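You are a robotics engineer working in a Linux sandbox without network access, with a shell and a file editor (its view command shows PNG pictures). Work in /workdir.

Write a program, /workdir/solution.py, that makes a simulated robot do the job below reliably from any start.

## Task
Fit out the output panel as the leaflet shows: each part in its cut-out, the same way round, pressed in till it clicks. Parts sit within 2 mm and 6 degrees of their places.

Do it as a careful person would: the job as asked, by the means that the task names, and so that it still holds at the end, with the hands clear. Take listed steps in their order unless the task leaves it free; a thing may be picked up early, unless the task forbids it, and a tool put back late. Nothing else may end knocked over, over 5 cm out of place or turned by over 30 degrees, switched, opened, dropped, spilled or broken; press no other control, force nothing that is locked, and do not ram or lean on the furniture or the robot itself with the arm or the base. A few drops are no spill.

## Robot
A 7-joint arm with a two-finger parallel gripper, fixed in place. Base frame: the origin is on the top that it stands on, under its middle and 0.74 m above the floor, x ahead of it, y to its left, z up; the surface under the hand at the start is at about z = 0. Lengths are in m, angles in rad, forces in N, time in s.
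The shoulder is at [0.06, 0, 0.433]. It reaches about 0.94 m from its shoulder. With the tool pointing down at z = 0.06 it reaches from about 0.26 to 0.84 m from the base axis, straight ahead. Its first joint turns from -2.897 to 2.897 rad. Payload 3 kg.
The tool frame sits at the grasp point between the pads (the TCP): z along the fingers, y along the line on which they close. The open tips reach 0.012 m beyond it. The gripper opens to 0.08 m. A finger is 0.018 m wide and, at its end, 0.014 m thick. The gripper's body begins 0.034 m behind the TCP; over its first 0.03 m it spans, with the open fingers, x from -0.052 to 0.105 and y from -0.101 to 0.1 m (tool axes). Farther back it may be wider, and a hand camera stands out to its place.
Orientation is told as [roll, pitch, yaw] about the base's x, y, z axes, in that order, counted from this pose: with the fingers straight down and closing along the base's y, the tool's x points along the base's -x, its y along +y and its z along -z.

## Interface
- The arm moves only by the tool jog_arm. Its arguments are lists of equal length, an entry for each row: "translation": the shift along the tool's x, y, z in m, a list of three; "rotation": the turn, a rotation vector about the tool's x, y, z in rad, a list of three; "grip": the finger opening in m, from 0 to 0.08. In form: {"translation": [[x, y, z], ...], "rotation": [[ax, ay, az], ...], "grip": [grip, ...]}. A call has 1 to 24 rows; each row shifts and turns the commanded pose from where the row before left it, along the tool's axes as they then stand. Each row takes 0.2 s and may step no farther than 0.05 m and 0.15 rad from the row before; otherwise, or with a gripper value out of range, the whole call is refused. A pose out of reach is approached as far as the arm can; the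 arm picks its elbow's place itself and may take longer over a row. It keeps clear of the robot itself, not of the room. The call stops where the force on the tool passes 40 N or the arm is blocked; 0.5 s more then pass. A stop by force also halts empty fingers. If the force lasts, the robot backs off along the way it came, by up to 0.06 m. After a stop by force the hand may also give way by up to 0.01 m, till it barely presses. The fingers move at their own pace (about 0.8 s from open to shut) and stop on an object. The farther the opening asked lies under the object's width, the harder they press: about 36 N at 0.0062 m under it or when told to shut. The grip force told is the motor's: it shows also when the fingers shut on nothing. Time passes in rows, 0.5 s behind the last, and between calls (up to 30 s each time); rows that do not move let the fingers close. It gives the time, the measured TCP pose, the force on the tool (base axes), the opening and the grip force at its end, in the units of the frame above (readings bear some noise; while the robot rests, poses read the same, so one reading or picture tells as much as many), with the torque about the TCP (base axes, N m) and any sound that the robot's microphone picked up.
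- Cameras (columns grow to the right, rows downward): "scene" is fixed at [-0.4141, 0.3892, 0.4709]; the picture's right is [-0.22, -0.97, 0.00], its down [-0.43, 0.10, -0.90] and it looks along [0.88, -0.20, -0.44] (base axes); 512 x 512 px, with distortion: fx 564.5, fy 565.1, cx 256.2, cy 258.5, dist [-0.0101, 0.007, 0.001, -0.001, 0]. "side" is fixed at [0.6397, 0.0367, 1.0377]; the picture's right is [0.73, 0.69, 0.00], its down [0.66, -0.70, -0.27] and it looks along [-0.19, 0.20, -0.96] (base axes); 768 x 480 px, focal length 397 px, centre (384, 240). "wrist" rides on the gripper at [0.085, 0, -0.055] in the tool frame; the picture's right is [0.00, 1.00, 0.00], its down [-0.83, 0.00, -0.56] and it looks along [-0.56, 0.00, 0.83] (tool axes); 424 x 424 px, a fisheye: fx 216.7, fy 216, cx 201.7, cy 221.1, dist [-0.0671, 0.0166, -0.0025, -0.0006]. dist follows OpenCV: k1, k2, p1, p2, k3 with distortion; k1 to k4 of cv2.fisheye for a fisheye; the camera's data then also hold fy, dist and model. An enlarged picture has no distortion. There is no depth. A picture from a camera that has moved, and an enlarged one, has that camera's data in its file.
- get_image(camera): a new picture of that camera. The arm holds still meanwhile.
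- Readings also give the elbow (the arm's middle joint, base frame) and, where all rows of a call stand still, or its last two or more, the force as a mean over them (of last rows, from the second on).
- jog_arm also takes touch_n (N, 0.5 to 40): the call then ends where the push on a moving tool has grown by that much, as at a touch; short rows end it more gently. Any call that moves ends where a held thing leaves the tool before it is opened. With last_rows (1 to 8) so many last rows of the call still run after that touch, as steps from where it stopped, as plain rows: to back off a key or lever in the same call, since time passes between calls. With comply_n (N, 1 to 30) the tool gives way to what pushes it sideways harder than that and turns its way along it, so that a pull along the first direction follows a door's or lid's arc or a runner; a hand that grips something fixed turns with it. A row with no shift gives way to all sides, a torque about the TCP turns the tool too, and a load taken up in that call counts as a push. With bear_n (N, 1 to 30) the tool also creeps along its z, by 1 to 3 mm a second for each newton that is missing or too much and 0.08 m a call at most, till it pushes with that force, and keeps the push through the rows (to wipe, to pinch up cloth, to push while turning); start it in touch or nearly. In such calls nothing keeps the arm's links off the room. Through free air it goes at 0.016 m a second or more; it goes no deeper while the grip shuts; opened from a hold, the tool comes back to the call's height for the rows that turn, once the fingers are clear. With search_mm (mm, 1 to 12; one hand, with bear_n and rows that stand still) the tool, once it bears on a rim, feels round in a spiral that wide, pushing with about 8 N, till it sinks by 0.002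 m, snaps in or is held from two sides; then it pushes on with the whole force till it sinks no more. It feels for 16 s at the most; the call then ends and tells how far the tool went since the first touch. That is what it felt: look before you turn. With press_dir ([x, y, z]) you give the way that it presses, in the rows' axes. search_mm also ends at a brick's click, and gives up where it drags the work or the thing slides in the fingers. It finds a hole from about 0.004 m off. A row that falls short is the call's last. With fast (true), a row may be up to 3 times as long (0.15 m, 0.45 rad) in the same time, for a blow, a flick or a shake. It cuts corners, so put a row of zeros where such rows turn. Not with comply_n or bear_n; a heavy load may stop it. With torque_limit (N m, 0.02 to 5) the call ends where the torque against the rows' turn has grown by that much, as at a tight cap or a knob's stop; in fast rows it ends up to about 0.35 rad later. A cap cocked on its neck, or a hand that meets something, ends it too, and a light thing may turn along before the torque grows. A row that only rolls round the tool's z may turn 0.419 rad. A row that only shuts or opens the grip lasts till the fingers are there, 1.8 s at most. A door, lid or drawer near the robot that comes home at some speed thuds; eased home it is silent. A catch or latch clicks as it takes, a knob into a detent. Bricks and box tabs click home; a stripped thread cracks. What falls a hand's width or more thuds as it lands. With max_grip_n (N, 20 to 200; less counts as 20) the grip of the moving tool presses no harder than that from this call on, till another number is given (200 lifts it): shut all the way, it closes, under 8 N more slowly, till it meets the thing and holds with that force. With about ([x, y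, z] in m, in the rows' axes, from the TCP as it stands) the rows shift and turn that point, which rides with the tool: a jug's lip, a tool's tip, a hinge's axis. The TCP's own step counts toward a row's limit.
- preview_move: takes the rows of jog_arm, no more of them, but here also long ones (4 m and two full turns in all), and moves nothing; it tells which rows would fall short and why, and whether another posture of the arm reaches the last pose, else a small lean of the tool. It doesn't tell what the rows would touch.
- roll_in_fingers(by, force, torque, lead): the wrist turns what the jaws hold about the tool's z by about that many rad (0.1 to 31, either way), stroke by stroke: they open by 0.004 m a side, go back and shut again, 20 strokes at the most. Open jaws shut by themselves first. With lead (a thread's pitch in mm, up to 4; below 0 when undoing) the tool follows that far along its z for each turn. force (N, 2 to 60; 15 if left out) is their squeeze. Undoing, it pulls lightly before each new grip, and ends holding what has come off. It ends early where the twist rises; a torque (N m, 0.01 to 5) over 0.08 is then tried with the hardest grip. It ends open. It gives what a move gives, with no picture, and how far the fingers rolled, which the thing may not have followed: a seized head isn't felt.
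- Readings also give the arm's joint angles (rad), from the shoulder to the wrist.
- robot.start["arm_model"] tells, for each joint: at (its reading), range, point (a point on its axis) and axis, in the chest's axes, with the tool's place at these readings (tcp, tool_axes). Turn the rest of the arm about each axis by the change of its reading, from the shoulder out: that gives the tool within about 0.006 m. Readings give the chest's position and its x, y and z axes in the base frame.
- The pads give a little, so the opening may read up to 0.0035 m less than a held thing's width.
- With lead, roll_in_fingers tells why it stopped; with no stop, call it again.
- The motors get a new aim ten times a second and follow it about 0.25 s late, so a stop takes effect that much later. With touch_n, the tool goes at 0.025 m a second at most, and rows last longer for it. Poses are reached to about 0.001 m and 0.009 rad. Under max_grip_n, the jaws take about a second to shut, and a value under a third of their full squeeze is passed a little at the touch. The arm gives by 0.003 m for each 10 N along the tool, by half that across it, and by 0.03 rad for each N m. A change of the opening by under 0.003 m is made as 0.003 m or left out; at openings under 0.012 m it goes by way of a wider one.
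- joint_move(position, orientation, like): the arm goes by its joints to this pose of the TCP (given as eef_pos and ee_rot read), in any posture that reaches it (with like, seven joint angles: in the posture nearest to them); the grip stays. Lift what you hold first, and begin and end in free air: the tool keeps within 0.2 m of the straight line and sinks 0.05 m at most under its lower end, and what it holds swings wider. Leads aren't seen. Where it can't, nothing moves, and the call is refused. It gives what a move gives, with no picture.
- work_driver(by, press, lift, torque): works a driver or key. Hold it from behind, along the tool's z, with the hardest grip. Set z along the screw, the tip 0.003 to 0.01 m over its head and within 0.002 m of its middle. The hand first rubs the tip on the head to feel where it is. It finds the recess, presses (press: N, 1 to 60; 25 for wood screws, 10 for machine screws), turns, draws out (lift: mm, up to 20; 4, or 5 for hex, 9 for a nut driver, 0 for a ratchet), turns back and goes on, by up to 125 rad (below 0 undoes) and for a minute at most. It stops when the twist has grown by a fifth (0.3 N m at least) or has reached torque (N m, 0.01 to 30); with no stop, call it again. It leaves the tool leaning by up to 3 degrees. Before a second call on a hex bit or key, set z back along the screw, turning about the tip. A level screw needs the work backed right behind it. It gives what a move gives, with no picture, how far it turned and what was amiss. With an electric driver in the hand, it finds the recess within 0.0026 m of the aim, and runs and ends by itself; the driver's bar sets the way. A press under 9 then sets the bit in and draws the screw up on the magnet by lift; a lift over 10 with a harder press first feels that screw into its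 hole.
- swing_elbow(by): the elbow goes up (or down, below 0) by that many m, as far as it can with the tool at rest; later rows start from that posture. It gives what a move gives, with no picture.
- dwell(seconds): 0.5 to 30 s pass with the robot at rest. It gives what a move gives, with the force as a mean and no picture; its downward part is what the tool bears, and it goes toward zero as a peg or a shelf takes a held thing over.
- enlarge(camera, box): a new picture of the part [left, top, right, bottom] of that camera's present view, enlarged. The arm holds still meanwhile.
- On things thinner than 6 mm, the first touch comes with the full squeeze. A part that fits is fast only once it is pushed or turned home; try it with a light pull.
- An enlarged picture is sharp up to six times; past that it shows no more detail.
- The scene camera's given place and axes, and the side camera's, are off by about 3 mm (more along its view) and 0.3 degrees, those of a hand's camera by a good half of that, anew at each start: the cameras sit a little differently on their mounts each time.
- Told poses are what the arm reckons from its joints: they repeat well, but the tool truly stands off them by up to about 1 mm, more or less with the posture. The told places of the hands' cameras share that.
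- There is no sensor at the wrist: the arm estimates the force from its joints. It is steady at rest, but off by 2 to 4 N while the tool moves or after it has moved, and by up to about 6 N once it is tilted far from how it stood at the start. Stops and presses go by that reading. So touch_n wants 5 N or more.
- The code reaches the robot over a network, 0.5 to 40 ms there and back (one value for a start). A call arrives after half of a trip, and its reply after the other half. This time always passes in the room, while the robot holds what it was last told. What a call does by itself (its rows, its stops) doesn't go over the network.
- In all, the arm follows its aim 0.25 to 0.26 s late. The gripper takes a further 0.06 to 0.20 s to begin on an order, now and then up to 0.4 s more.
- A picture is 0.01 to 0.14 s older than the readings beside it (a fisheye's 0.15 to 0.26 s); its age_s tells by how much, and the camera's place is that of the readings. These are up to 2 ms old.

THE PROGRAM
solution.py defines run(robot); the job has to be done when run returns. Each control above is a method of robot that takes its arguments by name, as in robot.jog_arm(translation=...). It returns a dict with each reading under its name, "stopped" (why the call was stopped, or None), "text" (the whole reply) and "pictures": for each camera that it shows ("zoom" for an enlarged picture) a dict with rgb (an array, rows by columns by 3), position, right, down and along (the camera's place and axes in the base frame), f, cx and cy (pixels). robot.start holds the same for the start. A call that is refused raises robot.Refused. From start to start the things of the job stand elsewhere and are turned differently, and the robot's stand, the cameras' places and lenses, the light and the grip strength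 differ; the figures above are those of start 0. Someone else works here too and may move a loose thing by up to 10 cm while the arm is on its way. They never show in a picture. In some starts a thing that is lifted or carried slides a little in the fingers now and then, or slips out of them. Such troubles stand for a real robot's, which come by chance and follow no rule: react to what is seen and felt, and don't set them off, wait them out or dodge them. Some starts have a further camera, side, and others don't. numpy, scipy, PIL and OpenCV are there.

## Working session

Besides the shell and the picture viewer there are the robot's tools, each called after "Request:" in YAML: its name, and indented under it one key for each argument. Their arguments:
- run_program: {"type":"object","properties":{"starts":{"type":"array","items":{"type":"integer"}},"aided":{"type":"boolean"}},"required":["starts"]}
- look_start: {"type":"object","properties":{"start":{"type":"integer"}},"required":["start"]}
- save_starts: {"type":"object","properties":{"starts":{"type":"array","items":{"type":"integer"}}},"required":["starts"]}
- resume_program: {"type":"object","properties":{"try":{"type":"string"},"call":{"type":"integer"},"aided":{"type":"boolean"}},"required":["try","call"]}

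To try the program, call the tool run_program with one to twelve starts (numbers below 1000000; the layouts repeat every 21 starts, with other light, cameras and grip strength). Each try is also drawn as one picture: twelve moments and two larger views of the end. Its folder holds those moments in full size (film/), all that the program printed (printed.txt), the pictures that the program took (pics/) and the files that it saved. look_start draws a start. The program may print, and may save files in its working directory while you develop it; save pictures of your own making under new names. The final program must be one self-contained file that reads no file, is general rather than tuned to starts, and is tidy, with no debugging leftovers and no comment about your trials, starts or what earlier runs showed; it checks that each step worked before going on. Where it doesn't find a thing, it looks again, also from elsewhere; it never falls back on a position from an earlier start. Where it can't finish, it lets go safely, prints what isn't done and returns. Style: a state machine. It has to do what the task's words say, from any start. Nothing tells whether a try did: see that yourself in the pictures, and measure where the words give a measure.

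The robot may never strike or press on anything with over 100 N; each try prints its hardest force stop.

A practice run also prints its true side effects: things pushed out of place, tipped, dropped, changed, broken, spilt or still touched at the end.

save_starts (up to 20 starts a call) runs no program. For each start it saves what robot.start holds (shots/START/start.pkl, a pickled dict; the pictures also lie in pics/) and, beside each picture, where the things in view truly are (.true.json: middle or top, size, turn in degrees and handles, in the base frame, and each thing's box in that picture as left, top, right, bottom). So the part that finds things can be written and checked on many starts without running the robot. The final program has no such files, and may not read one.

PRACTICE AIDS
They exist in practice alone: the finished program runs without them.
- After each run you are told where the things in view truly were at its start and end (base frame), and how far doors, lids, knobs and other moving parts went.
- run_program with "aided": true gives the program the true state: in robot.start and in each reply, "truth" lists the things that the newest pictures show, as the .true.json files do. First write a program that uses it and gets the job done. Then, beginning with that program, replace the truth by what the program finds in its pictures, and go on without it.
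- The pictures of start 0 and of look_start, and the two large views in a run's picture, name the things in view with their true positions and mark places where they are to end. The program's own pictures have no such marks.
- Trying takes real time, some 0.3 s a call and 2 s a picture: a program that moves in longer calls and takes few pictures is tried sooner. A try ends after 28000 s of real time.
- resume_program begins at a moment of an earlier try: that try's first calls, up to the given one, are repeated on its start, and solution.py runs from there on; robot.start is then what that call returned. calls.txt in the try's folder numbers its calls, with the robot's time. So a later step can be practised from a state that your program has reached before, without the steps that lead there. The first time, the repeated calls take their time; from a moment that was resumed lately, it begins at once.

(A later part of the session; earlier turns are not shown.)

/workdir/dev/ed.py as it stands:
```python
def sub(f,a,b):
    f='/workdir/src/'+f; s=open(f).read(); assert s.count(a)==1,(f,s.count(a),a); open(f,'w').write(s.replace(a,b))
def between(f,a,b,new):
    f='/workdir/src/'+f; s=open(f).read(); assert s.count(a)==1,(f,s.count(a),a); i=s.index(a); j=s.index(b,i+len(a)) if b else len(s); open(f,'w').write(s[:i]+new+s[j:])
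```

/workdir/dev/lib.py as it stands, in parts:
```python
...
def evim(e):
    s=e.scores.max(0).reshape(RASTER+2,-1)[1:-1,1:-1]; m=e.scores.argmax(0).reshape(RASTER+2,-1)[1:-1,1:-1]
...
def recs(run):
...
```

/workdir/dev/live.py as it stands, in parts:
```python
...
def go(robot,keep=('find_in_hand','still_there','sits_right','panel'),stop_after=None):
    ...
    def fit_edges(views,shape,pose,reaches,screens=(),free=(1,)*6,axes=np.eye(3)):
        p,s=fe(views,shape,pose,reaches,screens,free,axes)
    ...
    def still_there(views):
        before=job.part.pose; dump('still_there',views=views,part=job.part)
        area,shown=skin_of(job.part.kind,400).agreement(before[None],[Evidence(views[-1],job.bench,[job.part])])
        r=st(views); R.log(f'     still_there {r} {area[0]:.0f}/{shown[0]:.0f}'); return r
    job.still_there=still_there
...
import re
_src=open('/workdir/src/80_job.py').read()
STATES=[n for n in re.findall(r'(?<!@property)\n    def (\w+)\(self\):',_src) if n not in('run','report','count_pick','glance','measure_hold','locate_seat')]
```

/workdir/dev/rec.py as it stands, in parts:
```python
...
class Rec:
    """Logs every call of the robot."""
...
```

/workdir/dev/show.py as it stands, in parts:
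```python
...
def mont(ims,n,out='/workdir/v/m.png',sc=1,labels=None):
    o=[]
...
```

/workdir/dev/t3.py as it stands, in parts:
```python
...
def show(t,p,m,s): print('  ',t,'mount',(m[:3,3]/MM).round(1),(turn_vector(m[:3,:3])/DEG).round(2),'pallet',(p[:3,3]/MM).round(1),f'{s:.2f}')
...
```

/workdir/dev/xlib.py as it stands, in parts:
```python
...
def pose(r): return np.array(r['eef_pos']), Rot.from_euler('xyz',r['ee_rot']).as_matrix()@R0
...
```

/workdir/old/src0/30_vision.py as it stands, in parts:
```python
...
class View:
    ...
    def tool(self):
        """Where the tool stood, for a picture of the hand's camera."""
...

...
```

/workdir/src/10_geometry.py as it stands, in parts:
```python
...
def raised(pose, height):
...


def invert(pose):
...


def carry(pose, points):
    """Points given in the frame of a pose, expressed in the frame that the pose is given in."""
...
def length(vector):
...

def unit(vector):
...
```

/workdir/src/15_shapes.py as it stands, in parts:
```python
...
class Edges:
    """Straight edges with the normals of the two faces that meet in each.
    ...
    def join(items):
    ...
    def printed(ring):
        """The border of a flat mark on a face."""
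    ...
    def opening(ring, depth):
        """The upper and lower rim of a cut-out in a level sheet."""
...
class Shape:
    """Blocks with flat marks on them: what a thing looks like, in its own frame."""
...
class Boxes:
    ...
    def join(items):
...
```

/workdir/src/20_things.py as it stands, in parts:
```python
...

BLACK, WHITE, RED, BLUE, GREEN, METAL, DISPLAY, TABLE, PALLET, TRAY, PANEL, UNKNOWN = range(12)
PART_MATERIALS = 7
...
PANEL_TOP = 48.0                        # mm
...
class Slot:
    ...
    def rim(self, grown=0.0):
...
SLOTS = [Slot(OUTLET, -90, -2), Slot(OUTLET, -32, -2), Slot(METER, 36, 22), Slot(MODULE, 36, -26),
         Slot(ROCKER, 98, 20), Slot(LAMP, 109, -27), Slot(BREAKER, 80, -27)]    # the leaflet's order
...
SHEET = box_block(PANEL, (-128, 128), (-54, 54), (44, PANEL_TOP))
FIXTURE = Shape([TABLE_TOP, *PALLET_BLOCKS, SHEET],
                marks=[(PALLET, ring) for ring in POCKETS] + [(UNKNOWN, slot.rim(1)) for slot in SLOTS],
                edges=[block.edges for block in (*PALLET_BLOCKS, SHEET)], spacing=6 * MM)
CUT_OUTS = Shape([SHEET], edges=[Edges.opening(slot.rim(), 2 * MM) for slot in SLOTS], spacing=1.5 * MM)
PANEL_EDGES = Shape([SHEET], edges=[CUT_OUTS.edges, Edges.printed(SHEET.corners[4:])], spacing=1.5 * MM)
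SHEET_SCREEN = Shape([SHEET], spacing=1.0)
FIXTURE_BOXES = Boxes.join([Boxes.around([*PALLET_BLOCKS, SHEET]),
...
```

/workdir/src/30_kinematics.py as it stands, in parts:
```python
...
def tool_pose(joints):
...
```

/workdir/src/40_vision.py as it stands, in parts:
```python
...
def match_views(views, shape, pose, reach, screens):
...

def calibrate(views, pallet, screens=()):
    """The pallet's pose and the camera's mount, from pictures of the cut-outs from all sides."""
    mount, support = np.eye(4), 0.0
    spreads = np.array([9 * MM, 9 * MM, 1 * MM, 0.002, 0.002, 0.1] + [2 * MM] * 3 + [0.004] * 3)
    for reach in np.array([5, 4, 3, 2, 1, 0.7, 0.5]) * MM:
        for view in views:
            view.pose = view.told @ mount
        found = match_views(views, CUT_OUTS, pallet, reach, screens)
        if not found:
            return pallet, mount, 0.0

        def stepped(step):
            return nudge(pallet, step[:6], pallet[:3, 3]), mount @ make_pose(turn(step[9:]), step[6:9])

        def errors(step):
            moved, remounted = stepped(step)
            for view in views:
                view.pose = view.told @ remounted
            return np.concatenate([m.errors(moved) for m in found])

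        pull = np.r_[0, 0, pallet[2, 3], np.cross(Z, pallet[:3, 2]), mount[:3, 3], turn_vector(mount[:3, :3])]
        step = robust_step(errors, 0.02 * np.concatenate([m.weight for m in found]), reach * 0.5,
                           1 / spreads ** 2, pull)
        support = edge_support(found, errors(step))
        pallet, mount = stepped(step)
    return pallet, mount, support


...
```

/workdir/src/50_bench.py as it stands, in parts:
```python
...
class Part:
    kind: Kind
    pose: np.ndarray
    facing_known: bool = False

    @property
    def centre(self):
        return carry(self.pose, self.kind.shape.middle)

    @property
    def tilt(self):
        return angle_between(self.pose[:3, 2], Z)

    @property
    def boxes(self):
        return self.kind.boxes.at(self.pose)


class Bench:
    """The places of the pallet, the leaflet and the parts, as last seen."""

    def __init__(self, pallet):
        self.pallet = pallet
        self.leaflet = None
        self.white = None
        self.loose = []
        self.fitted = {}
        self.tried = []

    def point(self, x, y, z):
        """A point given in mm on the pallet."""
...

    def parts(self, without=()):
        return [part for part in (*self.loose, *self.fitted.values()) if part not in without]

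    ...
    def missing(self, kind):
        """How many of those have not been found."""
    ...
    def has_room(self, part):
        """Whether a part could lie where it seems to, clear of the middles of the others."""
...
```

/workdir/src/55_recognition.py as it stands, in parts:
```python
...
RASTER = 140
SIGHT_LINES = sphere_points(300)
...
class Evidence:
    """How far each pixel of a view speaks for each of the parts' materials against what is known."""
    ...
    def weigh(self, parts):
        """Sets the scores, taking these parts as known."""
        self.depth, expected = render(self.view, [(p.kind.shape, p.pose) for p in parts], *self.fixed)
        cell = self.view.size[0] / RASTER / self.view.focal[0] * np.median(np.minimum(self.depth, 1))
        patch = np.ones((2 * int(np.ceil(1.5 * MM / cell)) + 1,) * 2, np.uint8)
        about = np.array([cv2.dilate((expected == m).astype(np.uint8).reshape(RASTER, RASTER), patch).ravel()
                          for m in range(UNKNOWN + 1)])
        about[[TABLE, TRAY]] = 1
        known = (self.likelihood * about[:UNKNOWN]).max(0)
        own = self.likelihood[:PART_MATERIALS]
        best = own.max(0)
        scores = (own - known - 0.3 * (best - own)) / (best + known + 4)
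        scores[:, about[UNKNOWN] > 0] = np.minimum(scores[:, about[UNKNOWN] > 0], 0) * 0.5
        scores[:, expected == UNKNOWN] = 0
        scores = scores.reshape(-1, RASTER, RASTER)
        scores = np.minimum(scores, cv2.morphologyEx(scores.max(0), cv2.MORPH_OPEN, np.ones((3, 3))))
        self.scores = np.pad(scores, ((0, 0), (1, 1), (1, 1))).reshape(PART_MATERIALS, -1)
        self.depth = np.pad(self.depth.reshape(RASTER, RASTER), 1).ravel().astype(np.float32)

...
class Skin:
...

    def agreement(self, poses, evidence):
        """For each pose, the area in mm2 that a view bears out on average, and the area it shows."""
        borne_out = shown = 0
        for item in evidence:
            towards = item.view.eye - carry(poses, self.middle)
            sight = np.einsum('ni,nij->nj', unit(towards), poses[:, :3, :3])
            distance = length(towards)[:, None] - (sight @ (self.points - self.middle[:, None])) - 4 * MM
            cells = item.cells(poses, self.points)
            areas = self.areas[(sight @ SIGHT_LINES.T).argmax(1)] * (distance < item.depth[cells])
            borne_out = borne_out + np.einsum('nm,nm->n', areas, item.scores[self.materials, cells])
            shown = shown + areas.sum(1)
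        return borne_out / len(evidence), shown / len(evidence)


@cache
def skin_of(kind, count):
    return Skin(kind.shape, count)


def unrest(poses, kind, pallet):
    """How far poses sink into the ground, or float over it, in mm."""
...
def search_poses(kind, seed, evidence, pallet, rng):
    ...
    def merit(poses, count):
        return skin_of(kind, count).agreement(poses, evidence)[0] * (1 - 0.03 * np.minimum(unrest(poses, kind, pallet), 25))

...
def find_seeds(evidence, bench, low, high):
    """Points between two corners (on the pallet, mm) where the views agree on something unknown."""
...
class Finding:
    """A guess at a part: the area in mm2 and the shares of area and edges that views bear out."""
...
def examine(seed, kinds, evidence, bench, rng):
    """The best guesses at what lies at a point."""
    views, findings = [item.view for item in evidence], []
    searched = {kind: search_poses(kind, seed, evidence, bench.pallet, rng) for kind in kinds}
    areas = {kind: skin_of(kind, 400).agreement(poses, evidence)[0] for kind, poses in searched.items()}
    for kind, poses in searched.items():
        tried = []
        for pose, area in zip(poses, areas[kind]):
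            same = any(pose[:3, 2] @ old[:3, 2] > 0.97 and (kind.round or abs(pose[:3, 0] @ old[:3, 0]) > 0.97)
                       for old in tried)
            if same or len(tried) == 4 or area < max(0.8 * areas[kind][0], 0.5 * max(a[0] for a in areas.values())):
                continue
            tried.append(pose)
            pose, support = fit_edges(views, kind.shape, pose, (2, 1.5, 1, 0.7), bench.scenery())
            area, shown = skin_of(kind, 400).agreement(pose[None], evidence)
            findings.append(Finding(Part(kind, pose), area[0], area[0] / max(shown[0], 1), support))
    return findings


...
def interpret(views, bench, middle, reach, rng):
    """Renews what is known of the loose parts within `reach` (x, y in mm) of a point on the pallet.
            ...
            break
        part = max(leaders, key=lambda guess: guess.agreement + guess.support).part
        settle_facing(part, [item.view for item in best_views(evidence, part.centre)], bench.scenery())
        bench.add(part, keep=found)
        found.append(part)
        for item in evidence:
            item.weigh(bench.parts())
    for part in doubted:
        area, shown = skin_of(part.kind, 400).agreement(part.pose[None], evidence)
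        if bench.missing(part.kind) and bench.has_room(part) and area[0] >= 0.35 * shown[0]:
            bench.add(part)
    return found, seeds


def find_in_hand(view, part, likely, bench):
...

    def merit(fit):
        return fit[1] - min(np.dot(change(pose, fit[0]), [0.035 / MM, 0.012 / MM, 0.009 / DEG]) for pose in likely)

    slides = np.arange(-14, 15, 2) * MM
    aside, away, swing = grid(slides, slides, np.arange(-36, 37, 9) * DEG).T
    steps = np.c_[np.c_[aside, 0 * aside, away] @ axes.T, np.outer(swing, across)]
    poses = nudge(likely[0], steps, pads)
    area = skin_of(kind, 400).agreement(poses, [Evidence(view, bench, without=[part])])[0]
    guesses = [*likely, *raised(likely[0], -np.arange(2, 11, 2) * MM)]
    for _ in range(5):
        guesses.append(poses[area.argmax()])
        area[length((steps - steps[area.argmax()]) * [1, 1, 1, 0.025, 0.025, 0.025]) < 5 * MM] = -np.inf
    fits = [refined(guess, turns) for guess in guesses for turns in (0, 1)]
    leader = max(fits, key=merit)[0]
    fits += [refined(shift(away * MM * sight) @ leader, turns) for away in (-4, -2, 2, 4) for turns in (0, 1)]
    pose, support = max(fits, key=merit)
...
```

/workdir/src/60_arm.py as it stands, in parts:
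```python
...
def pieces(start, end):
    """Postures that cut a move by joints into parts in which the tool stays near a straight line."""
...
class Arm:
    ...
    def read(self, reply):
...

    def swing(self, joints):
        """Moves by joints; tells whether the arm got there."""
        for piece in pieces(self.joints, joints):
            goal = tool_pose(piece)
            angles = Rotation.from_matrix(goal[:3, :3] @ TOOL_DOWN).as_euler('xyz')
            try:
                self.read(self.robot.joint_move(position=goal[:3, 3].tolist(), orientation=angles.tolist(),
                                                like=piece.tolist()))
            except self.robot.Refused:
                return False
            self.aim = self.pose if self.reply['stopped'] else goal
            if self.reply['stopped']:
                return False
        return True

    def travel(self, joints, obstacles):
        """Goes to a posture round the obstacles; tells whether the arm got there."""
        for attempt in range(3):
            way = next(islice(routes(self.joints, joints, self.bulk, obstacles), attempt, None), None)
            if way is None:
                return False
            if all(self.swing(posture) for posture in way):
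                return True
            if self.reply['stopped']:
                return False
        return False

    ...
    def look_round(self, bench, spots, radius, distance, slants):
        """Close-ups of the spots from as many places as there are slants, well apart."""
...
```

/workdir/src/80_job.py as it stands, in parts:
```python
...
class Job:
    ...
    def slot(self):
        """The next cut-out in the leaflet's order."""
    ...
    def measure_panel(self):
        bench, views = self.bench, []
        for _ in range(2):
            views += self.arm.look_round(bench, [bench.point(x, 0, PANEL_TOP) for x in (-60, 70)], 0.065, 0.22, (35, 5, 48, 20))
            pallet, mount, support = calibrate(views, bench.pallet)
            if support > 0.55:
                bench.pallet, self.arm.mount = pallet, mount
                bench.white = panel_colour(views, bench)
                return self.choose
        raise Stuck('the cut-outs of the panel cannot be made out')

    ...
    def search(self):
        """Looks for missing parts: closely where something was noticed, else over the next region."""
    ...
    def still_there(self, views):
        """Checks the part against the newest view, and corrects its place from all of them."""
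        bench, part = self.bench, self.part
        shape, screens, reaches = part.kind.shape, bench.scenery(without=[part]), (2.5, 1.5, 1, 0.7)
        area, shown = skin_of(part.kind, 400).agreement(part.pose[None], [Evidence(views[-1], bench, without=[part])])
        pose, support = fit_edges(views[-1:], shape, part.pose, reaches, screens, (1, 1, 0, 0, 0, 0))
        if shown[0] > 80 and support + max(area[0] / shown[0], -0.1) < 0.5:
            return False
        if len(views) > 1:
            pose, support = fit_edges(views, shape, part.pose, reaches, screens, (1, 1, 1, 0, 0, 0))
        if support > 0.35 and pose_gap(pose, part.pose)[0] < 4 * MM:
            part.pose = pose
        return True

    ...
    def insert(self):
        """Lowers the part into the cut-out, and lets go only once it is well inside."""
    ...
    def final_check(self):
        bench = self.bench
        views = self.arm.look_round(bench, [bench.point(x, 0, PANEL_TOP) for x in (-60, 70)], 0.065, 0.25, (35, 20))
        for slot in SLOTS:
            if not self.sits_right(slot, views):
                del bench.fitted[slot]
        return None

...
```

```bash
cd /workdir; grep -h TRAIL runs/015*/log.txt; grep -c 'left the tool' runs/01[345]*/log.txt | tr '\n' ' '; for s in 43 56 57 58 59 61 62; do grep -n 'passed its limit\|blocked' runs/015_start$s/log.txt | sed -E 's/real=[^ ]* //' | cut -c1-330 | sed "s/^/$s: /"; done
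```

```text
TRAIL outF0 outT30 outF0 metF1 modT83 LOSE@inspect modT83 slid(-0,6,8|0.8) modF0 swiF0 lamT86 slid(-0,-0,16|0.9) slid(-2,2,2|0.9) lamT86 slid(-1,-1,9|0.9) lamT86 slid(-2,1,4|0.9) lamF1 breT54 breF0 real=821 calls=586 fitted=7
TRAIL outF0 LOSE@carry_over outF0 outT81 outF0 BACK_OFF BACK_OFF BACK_OFF BACK_OFF BACK_OFF BACK_OFF BACK_OFF LOSE@inspect LET_GO real=1065 calls=987 fitted=1
TRAIL outF0 outF0 LET_GO real=184 calls=153 fitted=1
TRAIL outF0 outT82 slid(2,-1,11|0.9) outF0 metF1 modT89 modF0 swiF1 lamT84 lamT86 slid(-1,0,7|0.9) lamF1 breT84 slid(-3,0,6|0.9) breF1 real=772 calls=517 fitted=7
TRAIL outF0 outT82 slid(2,-1,13|0.6) outF0 metF1 modT180 modT84 modF2 swiT85 swiF0 lamT85 slid(0,-0,16|0.9) lamF2 breT85 WITHDRAW breT84 WITHDRAW breT85 breT85 slid(-1,0,11|0.9) breF1 real=880 calls=603 fitted=7
TRAIL outF0 LOSE@inspect outF0 metF1 modT180 modT84 modF0 swiF0 lamT85 lamF0 breT85 slid(1,-1,16|0.9) breF0 real=741 calls=517 fitted=7
TRAIL outF0 outF0 metT82 metF1 modT180 modT83 modF1 swiT39 swiF0 lamT86 lamF1 breT128 breT84 breF1 real=832 calls=551 fitted=7
TRAIL outF0 outF0 metT32 metF1 modT180 modT180 LET_GO real=420 calls=296 fitted=3
TRAIL outF0 outT0 outF0 metT82 metT82 metF1 modT80 modF1 swiF1 lamT86 slid(-2,1,14|0.9) lamT86 lamF4 breT83 breT84 slid(-2,0,4|0.9) breF1 real=869 calls=599 fitted=7
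TRAIL outF0 outT0 slid(-1,3,1|1.0) outF0 metF0 modT81 modF0 swiT85 LOSE@carry_over swiT85 swiF0 lamT86 lamF1 breT54 breF2 real=778 calls=544 fitted=7
runs/013_start4/log.txt:0 runs/014_start42/log.txt:0 runs/014_start44/log.txt:0 runs/014_start45/log.txt:1 runs/014_start47/log.txt:0 runs/014_start48/log.txt:0 runs/014_start49/log.txt:0 runs/014_start50/log.txt:0 runs/014_start52/log.txt:0 runs/014_start53/log.txt:0 runs/014_start54/log.txt:0 runs/015_start43/log.txt:0 runs/015_start51/log.txt:1 runs/015_start55/log.txt:0 runs/015_start56/log.txt:0 runs/015_start57/log.txt:0 runs/015_start58/log.txt:0 runs/015_start59/log.txt:0 runs/015_start60/log.txt:0 runs/015_start61/log.txt:0 runs/015_start62/log.txt:1 57: 809:  #467 jog_arm t=637.1 {'max_grip_n': 30.0, 'n': 1, 'g': 0.0} [0.6223, 0.3959, 0.0341] F=[-3.2, -0.2, 1.8] op=0.0168 {'stopped': 'stopped in row 1: the force on the tool passed its limit at 40 N (the readings are from after the stop); the commanded pose is now the measured one', 'mean force': [-3.26, -1.1, 3.23], 'stops so f
58: 270:  #184 jog_arm t=231.9 {'touch_n': 28, 'n': 12, 'g': 0.0} [0.3967, -0.0602, 0.0649] F=[-0.1, -0.6, 1.0] op=0.0 {'stopped': 'stopped in row 4: the force on the tool passed its limit at 40 N (the readings are from after the stop); the commanded pose is now the measured one', 'heard': 'snap', 'stops so far': '1, the hardest at 
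58: 520:  #322 jog_arm t=425.0 {'touch_n': 28, 'n': 16, 'g': 0.0} [0.4289, -0.1252, 0.0641] F=[1.5, 0.1, -2.4] op=0.0 {'stopped': 'stopped in row 11: the force on the tool passed its limit at 55 N (the readings are from after the stop); the commanded pose is now the measured one', 'heard': 'snap', 'stops so far': '2, the hardest at 
```

```bash
cd /workdir; python dev/lg.py 58 312 326 2 | cut -c1-220; python dev/lg.py 57 432 500 1 | cut -c1-220
```

```text
     phand [ 0.55 -0.07 -0.45 0.16 0.3 0.11] sup=0.91
     panel n=1 free=111001 d=[ 0.36 0.42 -0.57 -0. -0. -0.01] sup=0.99
== insert #314 module(35.7,-25.9,66.1 t0)
   #315 jog  F=[-0.4, 1.0, -0.8] op=0.0209   [0.4286, -0.1253, 0.0814]  True err=[-0.12 -0.28 0.42 0.05 0.14 -0.06]
   #316 jog T12 F=[-2.0, 0.0, 6.4] op=0.0209   [0.4287, -0.1254, 0.0682]  True err=[-0.02 -0.38 2.72 0.01 0.18 -0.11]
   #317 jog  F=[0.5, -1.5, -1.6] op=0.0289   [0.429, -0.1253, 0.069]
   #318 jog  F=[-0.5, -1.0, -4.6] op=0.0289   [0.4285, -0.1249, 0.0878]  True err=[-0.5 0.4 -3.2 0. -0. 0.06]
== press #318 module(35.7,-25.9,66.1 t0)
   #319 jog  F=[-1.1, 0.0, -5.4] op=0.0   [0.4286, -0.1249, 0.0882]
   #320 jog  F=[-1.4, 1.1, -0.9] op=0.0   [0.4288, -0.125, 0.0856]  True err=[ 0.49 0.06 -2.6 0.04 -0.19 -0.03]
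   #321 jog T10 F=[-0.7, 0.1, -2.9] op=0.0 TOUCH r5  [0.4291, -0.1258, 0.0726]  False err=[ 0.79 -0.74 5.96 0.04 -0.19 -0.03]
   #322 jog T28 F=[1.5, 0.1, -2.4] op=0.0 stopped in row 11: the force on the tool passed its limit at 55 N (the HEARD snap [0.4289, -0.1252, 0.0641]  False err=[ 0.59 -0.14 14.46 0.08 -0.06 -0.03]
   #323 jog  F=[0.1, -1.2, -0.8] op=0.0   [0.4275, -0.1246, 0.1092]  True err=[-0.81 0.46 0.56 0. -0.23 -0.03]
== verify #323 module(35.7,-25.9,66.1 t0)
     part n=1 free=110001 d=[ 0.23 0.2 -0. 0. -0. 0.05] sup=0.88 sits_right charging module True
== choose #325 module(36.0,-26.0,36.6 t0)
== inspect #325 switch(369.2,6.9,16.9 t1)
   #326 joi  F=[-0.2, 0.1, 0.0] op=0.0   [0.6715, -0.3204, 0.1185]

     phand [-0.46 -0.29 0.33 0.08 0.23 -0.91] sup=0.92
== line_up #432 lamp(109.5,-26.3,112.8 t3)
     panel n=1 free=111001 d=[ 0.4 -0.33 -1.09 -0. -0. 0.04] sup=0.95
     phand [ 0.45 0.47 -0.02 0.04 0.47 2.17] sup=0.93
     panel n=1 free=111001 d=[ 0.28 -0.32 -0.75 0.02 0. 0.27] sup=0.95
== insert #437 lamp(108.6,-27.4,69.5 t0)
== press #441 lamp(108.6,-27.4,69.5 t0)
   #444 jog T10 F=[-0.4, -1.9, -1.2] op=0.0 TOUCH r4   False err=[ 0.79 0.93 3.99 0.15 0.01 -0.13]
   #445 jog T28 F=[0.6, -1.4, 1.7] op=0.0 TOUCH r15 HEARD snap  False err=[ 0.09 -0.37 13.59 0.15 0.01 0.32]
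     part n=1 free=110000 d=[ 0.41 -0.43 -0.01 -0. -0. 0. ] sup=0.82 sits_right pilot lamp True
== inspect #448 breaker(232.7,106.3,23.1 t83)
     found 3 views ['breaker(232.8,105.8,23.6 t85)'] left [] 0.2s
     move T85 w=22 open=66 at=[-0. -7. 36.] tw=46 tilt 36->46 lean 4 to [ 181. -105.   14.] cost 21.4+4.1 lane=[-0.1  0.1  1. ]
     part n=1 free=110000 d=[-0.06 0.01 -0.04 0. -0. 0. ] sup=0.90 still_there True 504/646
     part n=1 free=110000 d=[-0.12 -0.07 -0.1 -0. -0. 0. ] sup=0.86
     part n=2 free=111000 d=[-0.05 -0.04 -0.05 0. -0. 0. ] sup=0.88 still_there True 525/638
   #467 jog  F=[-3.2, -0.2, 1.8] op=0.0168 stopped in row 1: the force on the tool passed its limit at 40 N (the  
== withdraw #467 breaker(232.7,105.8,23.6 t85)
== inspect #469 breaker(232.7,105.8,23.6 t85)
     found 3 views ['breaker(236.1,112.5,22.9 t84)'] left [] 0.3s
     move T84 w=22 open=65 at=[-6.  6. 33.] tw=46 tilt 16->70 lean 0 to [ 180. -104.   14.] cost 21.2+4.1 lane=[-0.1  0.1  1. ]
     part n=1 free=110000 d=[-0.11 -0.22 0.06 0. 0. 0. ] sup=0.81 still_there True 292/591
     part n=1 free=110000 d=[-0.46 -0.14 0.13 -0. 0. 0. ] sup=0.81
     part n=2 free=111000 d=[ 0.27 -0.07 -0.47 0. 0. 0. ] sup=0.83 still_there True 426/571
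   #488 jog  F=[-1.1, -0.8, 0.9] op=0.0169  
== withdraw #488 breaker(236.1,112.2,23.3 t84)
== inspect #490 breaker(236.1,112.2,23.3 t84)
     found 3 views ['breaker(234.1,139.1,10.0 t85)'] left [] 0.4s
     move T85 w=39 open=51 at=[-8.  7. 20.] tw=0 tilt 8->8 lean 85 to [ 101. -219.    8.] cost 8.8+22.7 lane=[ 0.1 -0.   1. ]
```

```bash
cd /workdir/dev; cat > t5.py <<'E'
from lib import *
for s in (43,51,55,56,57,58,59,60,61,62):
    prev=None; out=[]
    for r in recs(s):
        if r['tag']!='panel': continue
        v=r['views'][0]; b=r['bench']; slot=next(x for x in SLOTS if x not in b.fitted); c=b.point(slot.x,slot.y,48)
        scr=[(p.kind.shape,p.pose) for p in b.parts()]
        mouth=v.tool[2,3]>0.105
        def d(a,bb): return ((carry(bb@invert(a),c)-c)@v.tool[:3,:3]/MM)
        if mouth:
            fits=[fit_edges([v],PANEL_EDGES,raised(b.pallet,dz*MM),(2.5,1.8,1.2,.7,.5),scr,(1,1,1,0,0,1)) for dz in(0,-2,2)]
            prev,sup=max(fits,key=lambda f:f[1]); out.append(f'\n  {slot.kind.name.split()[-1][:3]} mouth {d(b.pallet,prev).round(1)} {sup:.2f} spread {max(length(d(prev,f[0])) for f in fits):.1f}')
        elif prev is not None:
            p,sup=fit_edges([v],PANEL_EDGES,prev,(1.5,1,.7,.5),scr,(1,1,1,0,0,1)); out.append(f' hover {d(prev,p).round(1)} {sup:.2f}'); prev=None
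    print(s,''.join(out[:14 if s!=51 else 6]))
E
export OMP_NUM_THREADS=1 OPENBLAS_NUM_THREADS=1; python t5.py | sed -E 's/ +/ /g'
```

```text
43 
 out mouth [ 0.1 0.1 -0.9] 0.98 spread 0.0 hover [-0. -0.3 0.4] 0.99
 out mouth [ 0. 0.1 -0.7] 1.00 spread 0.0 hover [-0.2 -0.1 0.2] 0.97
 met mouth [ 0. -0. -0.4] 0.99 spread 0.0 hover [ 0.1 -0.2 -0. ] 1.00
 mod mouth [-0.3 0.1 -0.7] 1.00 spread 0.0 hover [-0. -0. 0.1] 0.99
 swi mouth [-0.5 -0. -0.6] 0.99 spread 0.0 hover [0.4 0.2 0.1] 0.99
 lam mouth [ 0.6 -0.5 -0.5] 0.99 spread 0.0 hover [-0.1 0. 0.1] 0.99
 bre mouth [-0.4 0.2 -0.9] 0.99 spread 0.0 hover [ 0. -0.2 0.2] 1.00
51 
 out mouth [-0.8 0.1 2.6] 0.98 spread 0.0 hover [-0. 0.1 0.4] 0.99
 out mouth [-0.4 -0.8 2.8] 0.99 spread 0.0 hover [-0.1 -0.3 0.2] 0.99
 out mouth [-0.5 -0.7 2.7] 0.99 spread 0.0 hover [-0.1 -0.2 0.3] 0.99
55 
 out mouth [ 0.8 0.5 -0.5] 0.96 spread 0.0 hover [ 0.7 -0.1 -0.1] 0.99
56 
 out mouth [0.9 0.9 0.3] 0.99 spread 0.0 hover [ 0.1 0.1 -0. ] 0.99
 out mouth [ 0.7 -0.1 -0.2] 0.99 spread 0.0 hover [ 0.8 0.1 -0.7] 0.81
 met mouth [ 0.7 0.4 -0.4] 0.99 spread 0.0 hover [ 0.4 -0.1 -0.2] 0.92
 mod mouth [ 0.9 0.3 -0.8] 0.99 spread 0.0 hover [0.4 0.2 0. ] 0.99
 swi mouth [ 0.3 -0.1 -0.2] 0.98 spread 0.0 hover [ 0.2 -0.3 -0.1] 0.98
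 lam mouth [ 1.2 -0.3 -0.9] 0.96 spread 0.0 hover [ 0.4 0. -0.1] 0.91
 bre mouth [ 0.7 -0.5 -1. ] 0.98 spread 0.0 hover [ 0.3 -0.4 0.1] 0.81
57 
 out mouth [ 0.8 -0.2 -0.3] 0.90 spread 0.0 hover [-0.3 0. -0. ] 0.94
 out mouth [ 0.6 0.2 -0.3] 1.00 spread 0.0 hover [ 0.1 -0.2 -0.1] 0.90
 met mouth [ 0.5 0.1 -0.2] 0.98 spread 0.0 hover [ 0. 0.1 -0.2] 0.99
 mod mouth [-0.1 -0.4 -0.6] 1.00 spread 0.0 hover [ 0.8 -0.4 -1. ] 0.87
 swi mouth [-0.1 0.4 -0.1] 0.99 spread 0.0 hover [ 0.1 -0.2 -0.1] 0.98
 lam mouth [ 0.4 -0.3 -1.1] 0.95 spread 0.0 hover [-0. 0. 0.4] 0.95
 bre mouth [ 0.5 -0.6 -0.3] 0.98 spread 0.0 hover [-0.1 0.1 -0. ] 0.99
58 
 out mouth [ 0.5 -0.2 -0.1] 0.99 spread 0.0 hover [-0.2 0.1 -0. ] 0.99
 out mouth [-0.2 0.4 -0.4] 0.99 spread 0.0 hover [0.1 0. 0.4] 1.00
 met mouth [ 0.4 0.2 -0.4] 0.99 spread 0.0 hover [ 0.3 0. -0.2] 0.98
 mod mouth [ 0.1 0.4 -0.4] 1.00 spread 0.0 hover [ 0.3 0. -0.1] 0.99
 swi mouth [ 0.4 0.1 -0.3] 0.99 spread 0.0 hover [0.2 0.2 0.2] 0.99
 lam mouth [ 0.1 -0.1 -0.4] 0.99 spread 0.0 hover [-0.1 0.2 0.3] 0.98
 bre mouth [ 0.1 0.5 -0.3] 0.99 spread 4.1 hover [ 0.1 -0.2 0.6] 0.99
59 
 out mouth [-0.4 -0.5 0.3] 0.99 spread 0.0 hover [ 0.1 -0. -0.1] 0.99
 out mouth [0.2 0.6 0.2] 0.99 spread 0.0 hover [-0.1 -0.2 0.3] 1.00
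 met mouth [ 0.4 -0.7 0.5] 0.99 spread 0.0 hover [-0.1 -0.1 0.1] 0.98
 mod mouth [-0.8 0.1 0.3] 1.00 spread 0.0 hover [-0.1 0. -0.2] 0.99
 swi mouth [-0.5 -0.6 0.6] 1.00 spread 0.0 hover [ 0.4 0.1 -0. ] 0.99
 lam mouth [ 0.1 -0.3 0.1] 0.99 spread 0.0 hover [-0.1 -0.1 0.1] 0.99
 bre mouth [-0.3 -0.4 0.5] 0.99 spread 0.0 hover [-0.1 0. 0. ] 0.99
60 
 out mouth [ 0. 0. -0.7] 0.98 spread 1.1 hover [ 0.2 -0.1 -0.2] 0.99
 out mouth [ 0.6 0.5 -0.6] 0.99 spread 0.0 hover [ 0.2 -0.1 0.3] 0.99
 met mouth [ 0.1 -0.7 -0.6] 0.99 spread 0.0 hover [-0.1 -0.1 0.1] 0.99
61 
 out mouth [ 0.2 0.6 -0.1] 1.00 spread 0.0 hover [-0.2 -0.2 0. ] 0.93
 out mouth [ 0.1 -0.6 -0.2] 1.00 spread 0.0 hover [-0.3 -0.1 0.2] 0.99
 met mouth [-0.4 0.6 -0.3] 0.99 spread 0.0 hover [ 0.2 -0. 0.3] 0.98
 mod mouth [-0. -0.4 -0.8] 0.97 spread 0.0 hover [-0.4 0.4 0.4] 0.99
 swi mouth [-0.2 -0.8 -0.4] 0.99 spread 0.0 hover [0.1 0.4 0.2] 0.99
 lam mouth [ 0.1 0.3 -0.1] 0.99 spread 0.0 hover [ 0.1 -0. -0.3] 0.99
 bre mouth [-0.3 0.2 -0.1] 0.99 spread 0.0 hover [-0.1 0. -0.1] 1.00
62 
 out mouth [ 0.3 -0.1 -0.5] 0.99 spread 1.0 hover [ 0.1 -0.3 0. ] 0.99
 out mouth [ 0.6 0. -0.3] 1.00 spread 0.0 hover [ 0.1 -0.2 -0.3] 0.93
 met mouth [ 0.3 0.4 -0.1] 0.99 spread 0.0 hover [ 0.3 -0.1 -0.2] 0.99
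 mod mouth [ 0.4 0.1 -0.4] 1.00 spread 0.0 hover [0.3 0.3 0.1] 1.00
 swi mouth [ 0. 0.4 -0.1] 0.99 spread 0.0 hover [ 0.3 -0. -0.3] 0.99
 lam mouth [ 0.4 0.7 -0.7] 1.00 spread 0.0 hover [ 0. -0.2 0.2] 1.00
 bre mouth [ 0.4 -0.2 -0.5] 0.99 spread 3.5 hover [-0.2 -0.2 0.4] 0.97
```

```bash
cd /workdir/dev; cat > t6.py <<'E'
from lib import *
for r in recs(51):
    if r['tag']=='interpret' and r['n']>359:
        b=r['bench']; V=r['views']; b.loose=[p for p in b.loose if length(p.centre-r['middle'])>0.03]
        E=[Evidence(v,b) for v in V]
        mont([(255*(v.rgb/255.)**0.9).astype(np.uint8) for v in V]+[evim(e) for e in E],3)
        seeds=find_seeds(E,b,np.r_[-77,-47,3],np.r_[13,43,88])
        for s in seeds:
            for g in examine(s,KINDS,E,b,np.random.default_rng(0)): print(g.part.kind.name,(carry(invert(b.pallet),g.part.centre)/MM).round(1),round(g.part.tilt/DEG),f'{g.area:.0f} {g.agreement:.2f} {g.support:.2f}')
        break
E
export OMP_NUM_THREADS=1 OPENBLAS_NUM_THREADS=1; python t6.py
```

```text
mains outlet [-26.5  -4.2  58. ] 14 587 0.27 0.43
mains outlet [-27.3  -5.5  58.4] 6 601 0.27 0.36
mains outlet [-27.1  -2.8  57.4] 15 533 0.24 0.30
```

View /workdir/v/m.png

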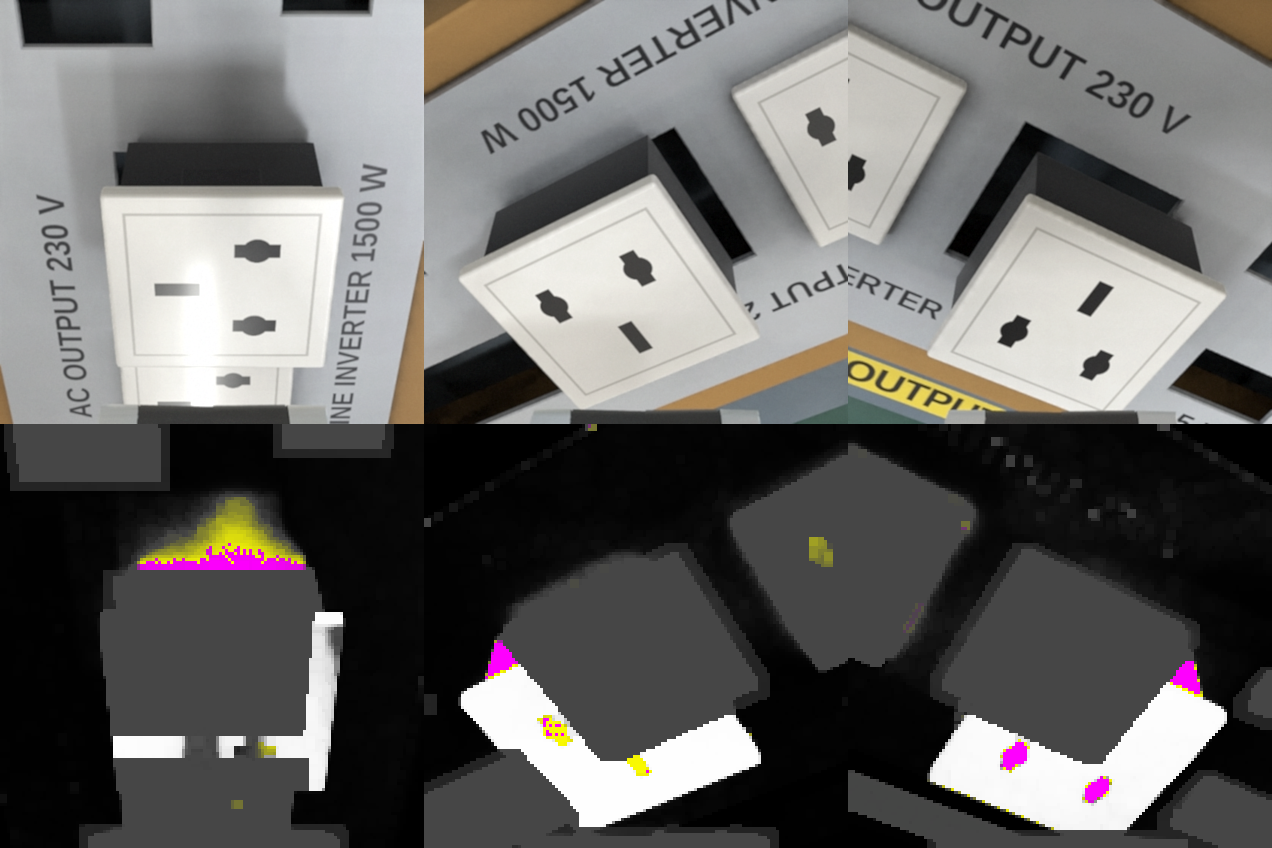

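```bash
cd /workdir; for f in $(grep -l 'left the tool' runs/*/log.txt); do echo $f; grep -B4 'left the tool' $f | grep '  #' | sed -E 's/real=[^ ]* //' | cut -c1-200; done
```

```text
runs/014_start45/log.txt
  #244 dwell t=308.8 {'seconds': 0.5} [0.7928, 0.0476, 0.0892] F=[1.0, 0.2, 0.6] op=0.0301 {'mean force': [1.09, 0.17, 0.57]}
  #245 enlarge t=None {'camera': 'wrist', 'box': [125, 194, 274, 349]} None F=None op=None {'2.24 times; it has an f, cx and cy of its own': ''}
  #246 joint_move t=312.0 {} [0.6016, 0.2328, 0.1129] F=[0.2, 1.0, 1.9] op=0.0025 dq=0.73 q=[0.4, 0.67, 0.01, 2.02, -0.01, 0.45, -0.18] {'stopped': 'the held thing left the tool; the commanded pose is
runs/015_start51/log.txt
  #83 jog_arm t=99.1 {'max_grip_n': 30.0, 'n': 1, 'g': 0.0} [0.2953, 0.0731, 0.0402] F=[-0.3, 0.2, 2.7] op=0.0452 {'mean force': [-0.38, 0.22, 2.56]}
  #84 jog_arm t=101.4 {'touch_n': 15, 'n': 13, 'g': 0.0} [0.2948, 0.0746, 0.0849] F=[-1.6, -1.0, -1.2] op=0.029 {'stopped': 'stopped in row 10: the held thing left the tool; the commanded pose is now 
runs/015_start62/log.txt
  #303 jog_arm t=386.1 {'max_grip_n': 30.0, 'n': 1, 'g': 0.0} [0.5808, 0.2829, 0.0382] F=[1.0, -0.5, 1.2] op=0.0314 {'mean force': [0.88, -0.4, 1.17]}
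  #304 jog_arm t=389.0 {'touch_n': 15, 'n': 13, 'g': 0.0} [0.581, 0.283, 0.0954] F=[-0.3, -0.9, -0.9] op=0.0178 {'stopped': 'stopped in row 13: the held thing left the tool; the commanded pose is now 
```

```bash
cd /workdir/dev; cat > e1.py <<'E'
from ed import *
# calibration
sub('20_things.py','''CUT_OUTS = Shape([SHEET], edges=[Edges.opening(slot.rim(), 2 * MM) for slot in SLOTS], spacing=1.5 * MM)
PANEL_EDGES = Shape([SHEET], edges=[CUT_OUTS.edges, Edges.printed(SHEET.corners[4:])], spacing=1.5 * MM)
''','''PANEL_EDGES = Shape([SHEET], spacing=1.5 * MM,
                    edges=[Edges.printed(SHEET.corners[4:]), *(Edges.opening(slot.rim(), 2 * MM) for slot in SLOTS)])
''')
sub('40_vision.py','def calibrate(views, pallet, screens=()):','def calibrate(views, pallet):')
sub('40_vision.py','from pictures of the cut-outs from all sides','from pictures of the panel from all sides')
sub('40_vision.py','0.1] + [2 * MM] * 3 + [0.004] * 3)','0.1, 2 * MM, 2 * MM, 3.5 * MM, 0.004, 0.004, 0.004])')
sub('40_vision.py','[5, 4, 3, 2, 1, 0.7, 0.5]','[5, 4, 3, 3, 2, 1.4, 1, 0.7, 0.5]')
sub('40_vision.py','match_views(views, CUT_OUTS, pallet, reach, screens)','match_views(views, PANEL_EDGES, pallet, reach, ())')
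sub('80_job.py','''        for _ in range(2):
            views += self.arm.look_round(bench, [bench.point(x, 0, PANEL_TOP) for x in (-60, 70)], 0.065, 0.22, (35, 5, 48, 20))
            pallet, mount, support = calibrate(views, bench.pallet)
            if support > 0.55:
''','''        for enough, slants in ((0.7, (35, 5, 48, 20)), (0.5, (20, 35, 20, 35))):
            views += self.arm.look_round(bench, bench.panel_halves, 0.065, 0.22, slants)
            pallet, mount, support = calibrate(views, bench.pallet)
            if support > enough:
''')
sub('80_job.py','[bench.point(x, 0, PANEL_TOP) for x in (-60, 70)], 0.065, 0.25','bench.panel_halves, 0.065, 0.25')
sub('50_bench.py','''    def parts(self, without=()):''','''    @property
    def panel_halves(self):
        return [self.point(x, 0, PANEL_TOP) for x in (-60, 70)]

    def parts(self, without=()):''')
sub('50_bench.py','''"""The places of the pallet, the leaflet and the parts, as last seen."""''','''"""The places of the pallet, the leaflet and the parts, as last seen.

    `white` is the panel's colour in the pictures; `tried` holds the tool poses tried so far.
    """''')
# cut-outs in the evidence
sub('20_things.py','TRAY, PANEL, UNKNOWN = range(12)','TRAY, PANEL, HOLE, UNKNOWN = range(13)')
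sub('20_things.py','(UNKNOWN, slot.rim(1))','(HOLE, slot.rim(1))')
sub('55_recognition.py','''        about[[TABLE, TRAY]] = 1
''','''        about[[TABLE, TRAY]] = 1
        about[[BLACK, METAL, DISPLAY, PALLET, PANEL]] |= about[HOLE]
''')
sub('55_recognition.py','''        self.depth = np.pad(self.depth''','''        blind = (about[:PART_MATERIALS] & (expected == HOLE)).reshape(-1, RASTER, RASTER)
        self.blind = np.pad(blind, ((0, 0), (1, 1), (1, 1))).reshape(PART_MATERIALS, -1)
        self.depth = np.pad(self.depth''')
between('55_recognition.py','    def agreement(self, poses, evidence):','@cache\ndef skin_of','''    def seen(self, poses, item):
        """For each pose, the raster cells of the points in one view and the areas that they show."""
        towards = item.view.eye - carry(poses, self.middle)
        sight = np.einsum('ni,nij->nj', unit(towards), poses[:, :3, :3])
        distance = length(towards)[:, None] - (sight @ (self.points - self.middle[:, None])) - 4 * MM
        cells = item.cells(poses, self.points)
        return cells, self.areas[(sight @ SIGHT_LINES.T).argmax(1)] * (distance < item.depth[cells])

    def borne_out(self, poses, evidence):
        """For each pose, the area in mm2 that a view bears out on average."""
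        total = 0
        for item in evidence:
            cells, areas = self.seen(poses, item)
            total = total + np.einsum('nm,nm->n', areas, item.scores[self.materials, cells])
        return total / len(evidence)

    def agreement(self, pose, evidence):
        """The area that a view bears out on average for one pose, and the area that it could."""
        total = 0
        for item in evidence:
            cells, areas = self.seen(pose[None], item)
            total += np.sum(areas * (1 - 0.8 * item.blind[self.materials, cells]))
        return self.borne_out(pose[None], evidence)[0], total / len(evidence)


''')
sub('55_recognition.py','skin_of(kind, count).agreement(poses, evidence)[0] * (1 - 0.03 * np.minimum(unrest(poses, kind, pallet), 25))','skin_of(kind, count).borne_out(poses, evidence) * (1 - 0.03 * np.minimum(unrest(poses, kind, pallet), 25))')
sub('55_recognition.py','skin_of(kind, 400).agreement(poses, evidence)[0] for kind','skin_of(kind, 400).borne_out(poses, evidence) for kind')
sub('55_recognition.py','''agreement(pose[None], evidence)
            findings.append(Finding(Part(kind, pose), area[0], area[0] / max(shown[0], 1), support))''','''agreement(pose, evidence)
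            findings.append(Finding(Part(kind, pose), area, area / max(shown, 1), support))''')
sub('55_recognition.py','''agreement(part.pose[None], evidence)
        if bench.missing(part.kind) and bench.has_room(part) and area[0] >= 0.35 * shown[0]:''','''agreement(part.pose, evidence)
        if bench.missing(part.kind) and bench.has_room(part) and area >= 0.35 * shown:''')
sub('55_recognition.py','agreement(poses, [Evidence(view, bench, without=[part])])[0]','borne_out(poses, [Evidence(view, bench, without=[part])])')
sub('80_job.py','agreement(part.pose[None], [Evidence','agreement(part.pose, [Evidence')
sub('80_job.py','shown[0] > 80 and support + max(area[0] / shown[0], -0.1)','shown > 80 and support + max(area / shown, -0.1)')
# refused swings
between('60_arm.py','    def swing(self, joints):','    def travel(','''    def swing(self, joints):
        """Moves by joints, in halves where the robot finds no way at once; tells whether it got there."""
        ahead = pieces(self.joints, joints)
        while ahead:
            goal = tool_pose(ahead[0])
            angles = Rotation.from_matrix(goal[:3, :3] @ TOOL_DOWN).as_euler('xyz')
            try:
                self.read(self.robot.joint_move(position=goal[:3, 3].tolist(), orientation=angles.tolist(),
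                                                like=ahead[0].tolist()))
            except self.robot.Refused:
                if length(ahead[0] - self.joints) < 0.3 or len(ahead) > 12:
                    return False
                ahead.insert(0, (self.joints + ahead[0]) / 2)
                continue
            self.aim = self.pose if self.reply['stopped'] else goal
            if self.reply['stopped']:
                return False
            ahead.pop(0)
        return True

''')
E
python e1.py; sed -i 's/agreement(before\[None\],/agreement(before,/; s/{area\[0\]:.0f}\/{shown\[0\]:.0f}/{area:.0f}\/{shown:.0f}/' live.py; export OMP_NUM_THREADS=1 OPENBLAS_NUM_THREADS=1; python t6.py
```

```text
mains outlet [-27.5  -4.6  59.1] 0 1396 0.71 0.83
mains outlet [-27.5  -4.6  59.1] 0 1286 0.66 0.73
```

```bash
cd /workdir; cat > solution.py <<'E'
def run(robot):
    print(robot.start['eef_pos'],robot.start['ee_rot'],robot.start['opening'])
    r=robot.jog_arm(translation=[[0,0,0]]*2,rotation=[[0,0,0]]*2,grip=[0,0],bear_n=10,search_mm=5)
    print(r['text'][:1500])
    r=robot.enlarge(camera='wrist',box=[110,170,300,360])
E
sed -n 213,219p runs/015_start51/calls.txt | cut -c1-150; cat > dev/t7.py <<'E'
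from lib import *
import re
for s in eval(sys.argv[1]):
    log=open(sorted(glob.glob(f'/workdir/runs/*start{s}/log.txt'))[-1]).read()
    old=re.findall(r'found \d+ views (\[.*?\]) left (\[.*\]) \S+s',log); k=0; same=0
    for r in recs(s):
        if r['tag']!='interpret': continue
        b=r['bench']; f,left=interpret(r['views'],b,r['middle'],r['reach'],np.random.default_rng(0))
        o=[(x.split('(')[0],np.array(eval(re.search(r'\((.*) t',x)[1]))) for x in eval(old[k][0])]; nl=old[k][1].count('array'); k+=1
        n=[(p.kind.name.split()[-1],carry(invert(b.pallet),p.centre)/MM) for p in f]
        if len(o)==len(n) and all(any(a==c and length(p-q)<3 for c,q in n) for a,p in o) and len(left)<=nl: same+=1
        else: print(s,r['n'],'old',[(a,p.round().tolist()) for a,p in o],nl,'new',[(a,p.round().tolist()) for a,p in n],[(carry(invert(b.pallet),x)/MM).round().tolist() for x in left],flush=True)
        if s==51 and k>12: break
    print(s,same,'of',k,flush=True)
E
cd dev; export OMP_NUM_THREADS=1 OPENBLAS_NUM_THREADS=1; (python t7.py '[43,55,56,57,58]' > /tmp/t7a.txt 2>&1 &); (python t7.py '[51,59,60,61,62]' > /tmp/t7b.txt 2>&1 &)
```

```text
213 267.2 s enlarge
214 267.9 s jog_arm
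215 269.7 s jog_arm
216 270.8 s jog_arm
217 271.8 s dwell
218 271.8 s enlarge
219 272.9 s joint_move
```

Request:
resume_program:
  try: "015_start51"
  call: 215

```text
start 51: the program ran to its end; ended at 275 s after 2 calls; force stops 0; side effects: fp panel is still touched; fp outlet2 is still touched; picture: runs/016_start51/film.png
truly, at the start (base frame, m): mains outlet middle [0.225, 0.304, 0.028], turned -25.0 degrees; mains outlet middle [0.294, 0.073, 0.028], turned 37.0 degrees; volt meter middle [0.778, 0.307, 0.027], turned 54.0 degrees; charging module middle [0.768, 0.073, 0.024], turned 137.0 degrees; rocker switch middle [0.608, 0.105, 0.026], turned 11.0 degrees; reset breaker middle [0.739, 0.243, 0.025], turned 81.0 degrees; pilot lamp middle [0.647, 0.05, 0.008], turned -134.0 degrees; output panel middle [0.505, 0.19, 0.042], turned 0.0 degrees; output panel pallet middle [0.505, 0.19, 0.023], turned 0.0 degrees
truly, at the end (base frame, m): mains outlet middle [0.415, 0.188, 0.038], turned 0.0 degrees; mains outlet middle [0.473, 0.187, 0.048], turned 0.0 degrees; volt meter middle [0.778, 0.307, 0.027], turned 54.0 degrees; charging module middle [0.768, 0.073, 0.024], turned 137.0 degrees; rocker switch middle [0.608, 0.105, 0.026], turned 11.0 degrees; reset breaker middle [0.739, 0.243, 0.025], turned 80.0 degrees; pilot lamp middle [0.647, 0.05, 0.008], turned -134.0 degrees; output panel middle [0.505, 0.19, 0.042], turned 0.0 degrees; output panel pallet middle [0.505, 0.19, 0.023], turned 0.0 degrees; panel leaflet middle [0.486, 0.449, 0.133], turned 2.0 degrees
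[0.4758, 0.187, 0.0749] [0.004, 0.0, -3.138] 0.0452
time_s: 275.2
eef_pos: [0.4725, 0.1887, 0.0603]
ee_rot: [0.0, -0.002, 3.14]
wrist_force: [-1.3, 0.2, 2.7]
mean force: [-0.77, 2.07, 6.9]
wrist_torque: [0.09, -0.08, 0.08]
opening: 0.0452
grasp_force: 27.1
joint angles: [0.431, 0.618, 0.0, 2.438, 0.012, 0.087, -2.721]
elbow: [0.2871, 0.104, 0.643]
joints allow a turn about the tool's z of: [5.585, -1.745]
the tool went since the first touch: [-0.0038, 0.0013, -0.0142]
chest position: [-0.0001, -0.0, 0.4331]
chest axes: [[1.0, 0.0, 0.0], [0.0, 1.0, 0.0], [0.0, 0.0, 1.0]]
stopped in row 2: it sank and bears again, or is held from two sides; the commanded pose is now the measured one
```

```bash
cd /workdir; cat /tmp/t7?.txt; grep '#265' runs/015_start60/log.txt; cat > solution.py <<'E'
import sys; sys.path.insert(0,'/workdir/dev')
from lib import *
from rec import Rec
def run(robot):
    a=Arm.__new__(Arm); a.robot=Rec(robot); a.snaps=0; a.read(robot.dwell(seconds=0.5)); a.aim=a.pose
    l=[l for l in open('/workdir/runs/015_start60/log.txt') if '#265' in l][0]; q=np.array(eval(l[l.index('{'):])['like'])
    print(a.swing(q), a.joints, q); print(open('log.txt').read())
E
```

```text
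43 19 of 19
55 4 of 4
56 15 of 15
57 18 of 18
58 16 of 16
51 368 old [] 1 new [('outlet', [-28.0, -5.0, 59.0])] []
51 380 old [] 1 new [('outlet', [-27.0, -5.0, 60.0])] [[2.0, -2.0, 53.0]]
51 398 old [('lamp', [141.0, -139.0, 8.0]), ('switch', [102.0, -85.0, 26.0])] 3 new [('outlet', [-27.0, -6.0, 61.0]), ('lamp', [142.0, -140.0, 7.0]), ('switch', [102.0, -85.0, 26.0])] []
51 407 old [] 2 new [('outlet', [-27.0, -5.0, 59.0])] []
51 416 old [] 2 new [('outlet', [-27.0, -5.0, 59.0])] []
51 425 old [] 2 new [('outlet', [-27.0, -5.0, 59.0])] []
51 7 of 13
59 16 of 16
60 63 old [('module', [364.0, 68.0, 15.0]), ('lamp', [334.0, -34.0, 21.0]), ('breaker', [254.0, 104.0, 24.0]), ('meter', [352.0, -106.0, 22.0]), ('switch', [290.0, 55.0, 30.0])] 0 new [('module', [364.0, 69.0, 15.0]), ('lamp', [334.0, -34.0, 21.0]), ('meter', [352.0, -105.0, 22.0]), ('breaker', [254.0, 104.0, 24.0])] [[290.0, 55.0, 36.0]]
60 7 of 8
61 17 of 17
62 16 of 16
  #265 joint_move REFUSED it found no way there; nothing moved {'position': [0.5148259679752254, -0.09515061404197209, 0.09022309517610022], 'orientation': [-1.2207745925252311e-09, -0.6108652381980157, -3.1415926518895856], 'like': [-0.21106859972489694, 0.7069618222500944, 0.037881834839177356, 1.9840435414226472, -0.14272461065032, 1.0599559496659126, -3.2072322705225167]}
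```

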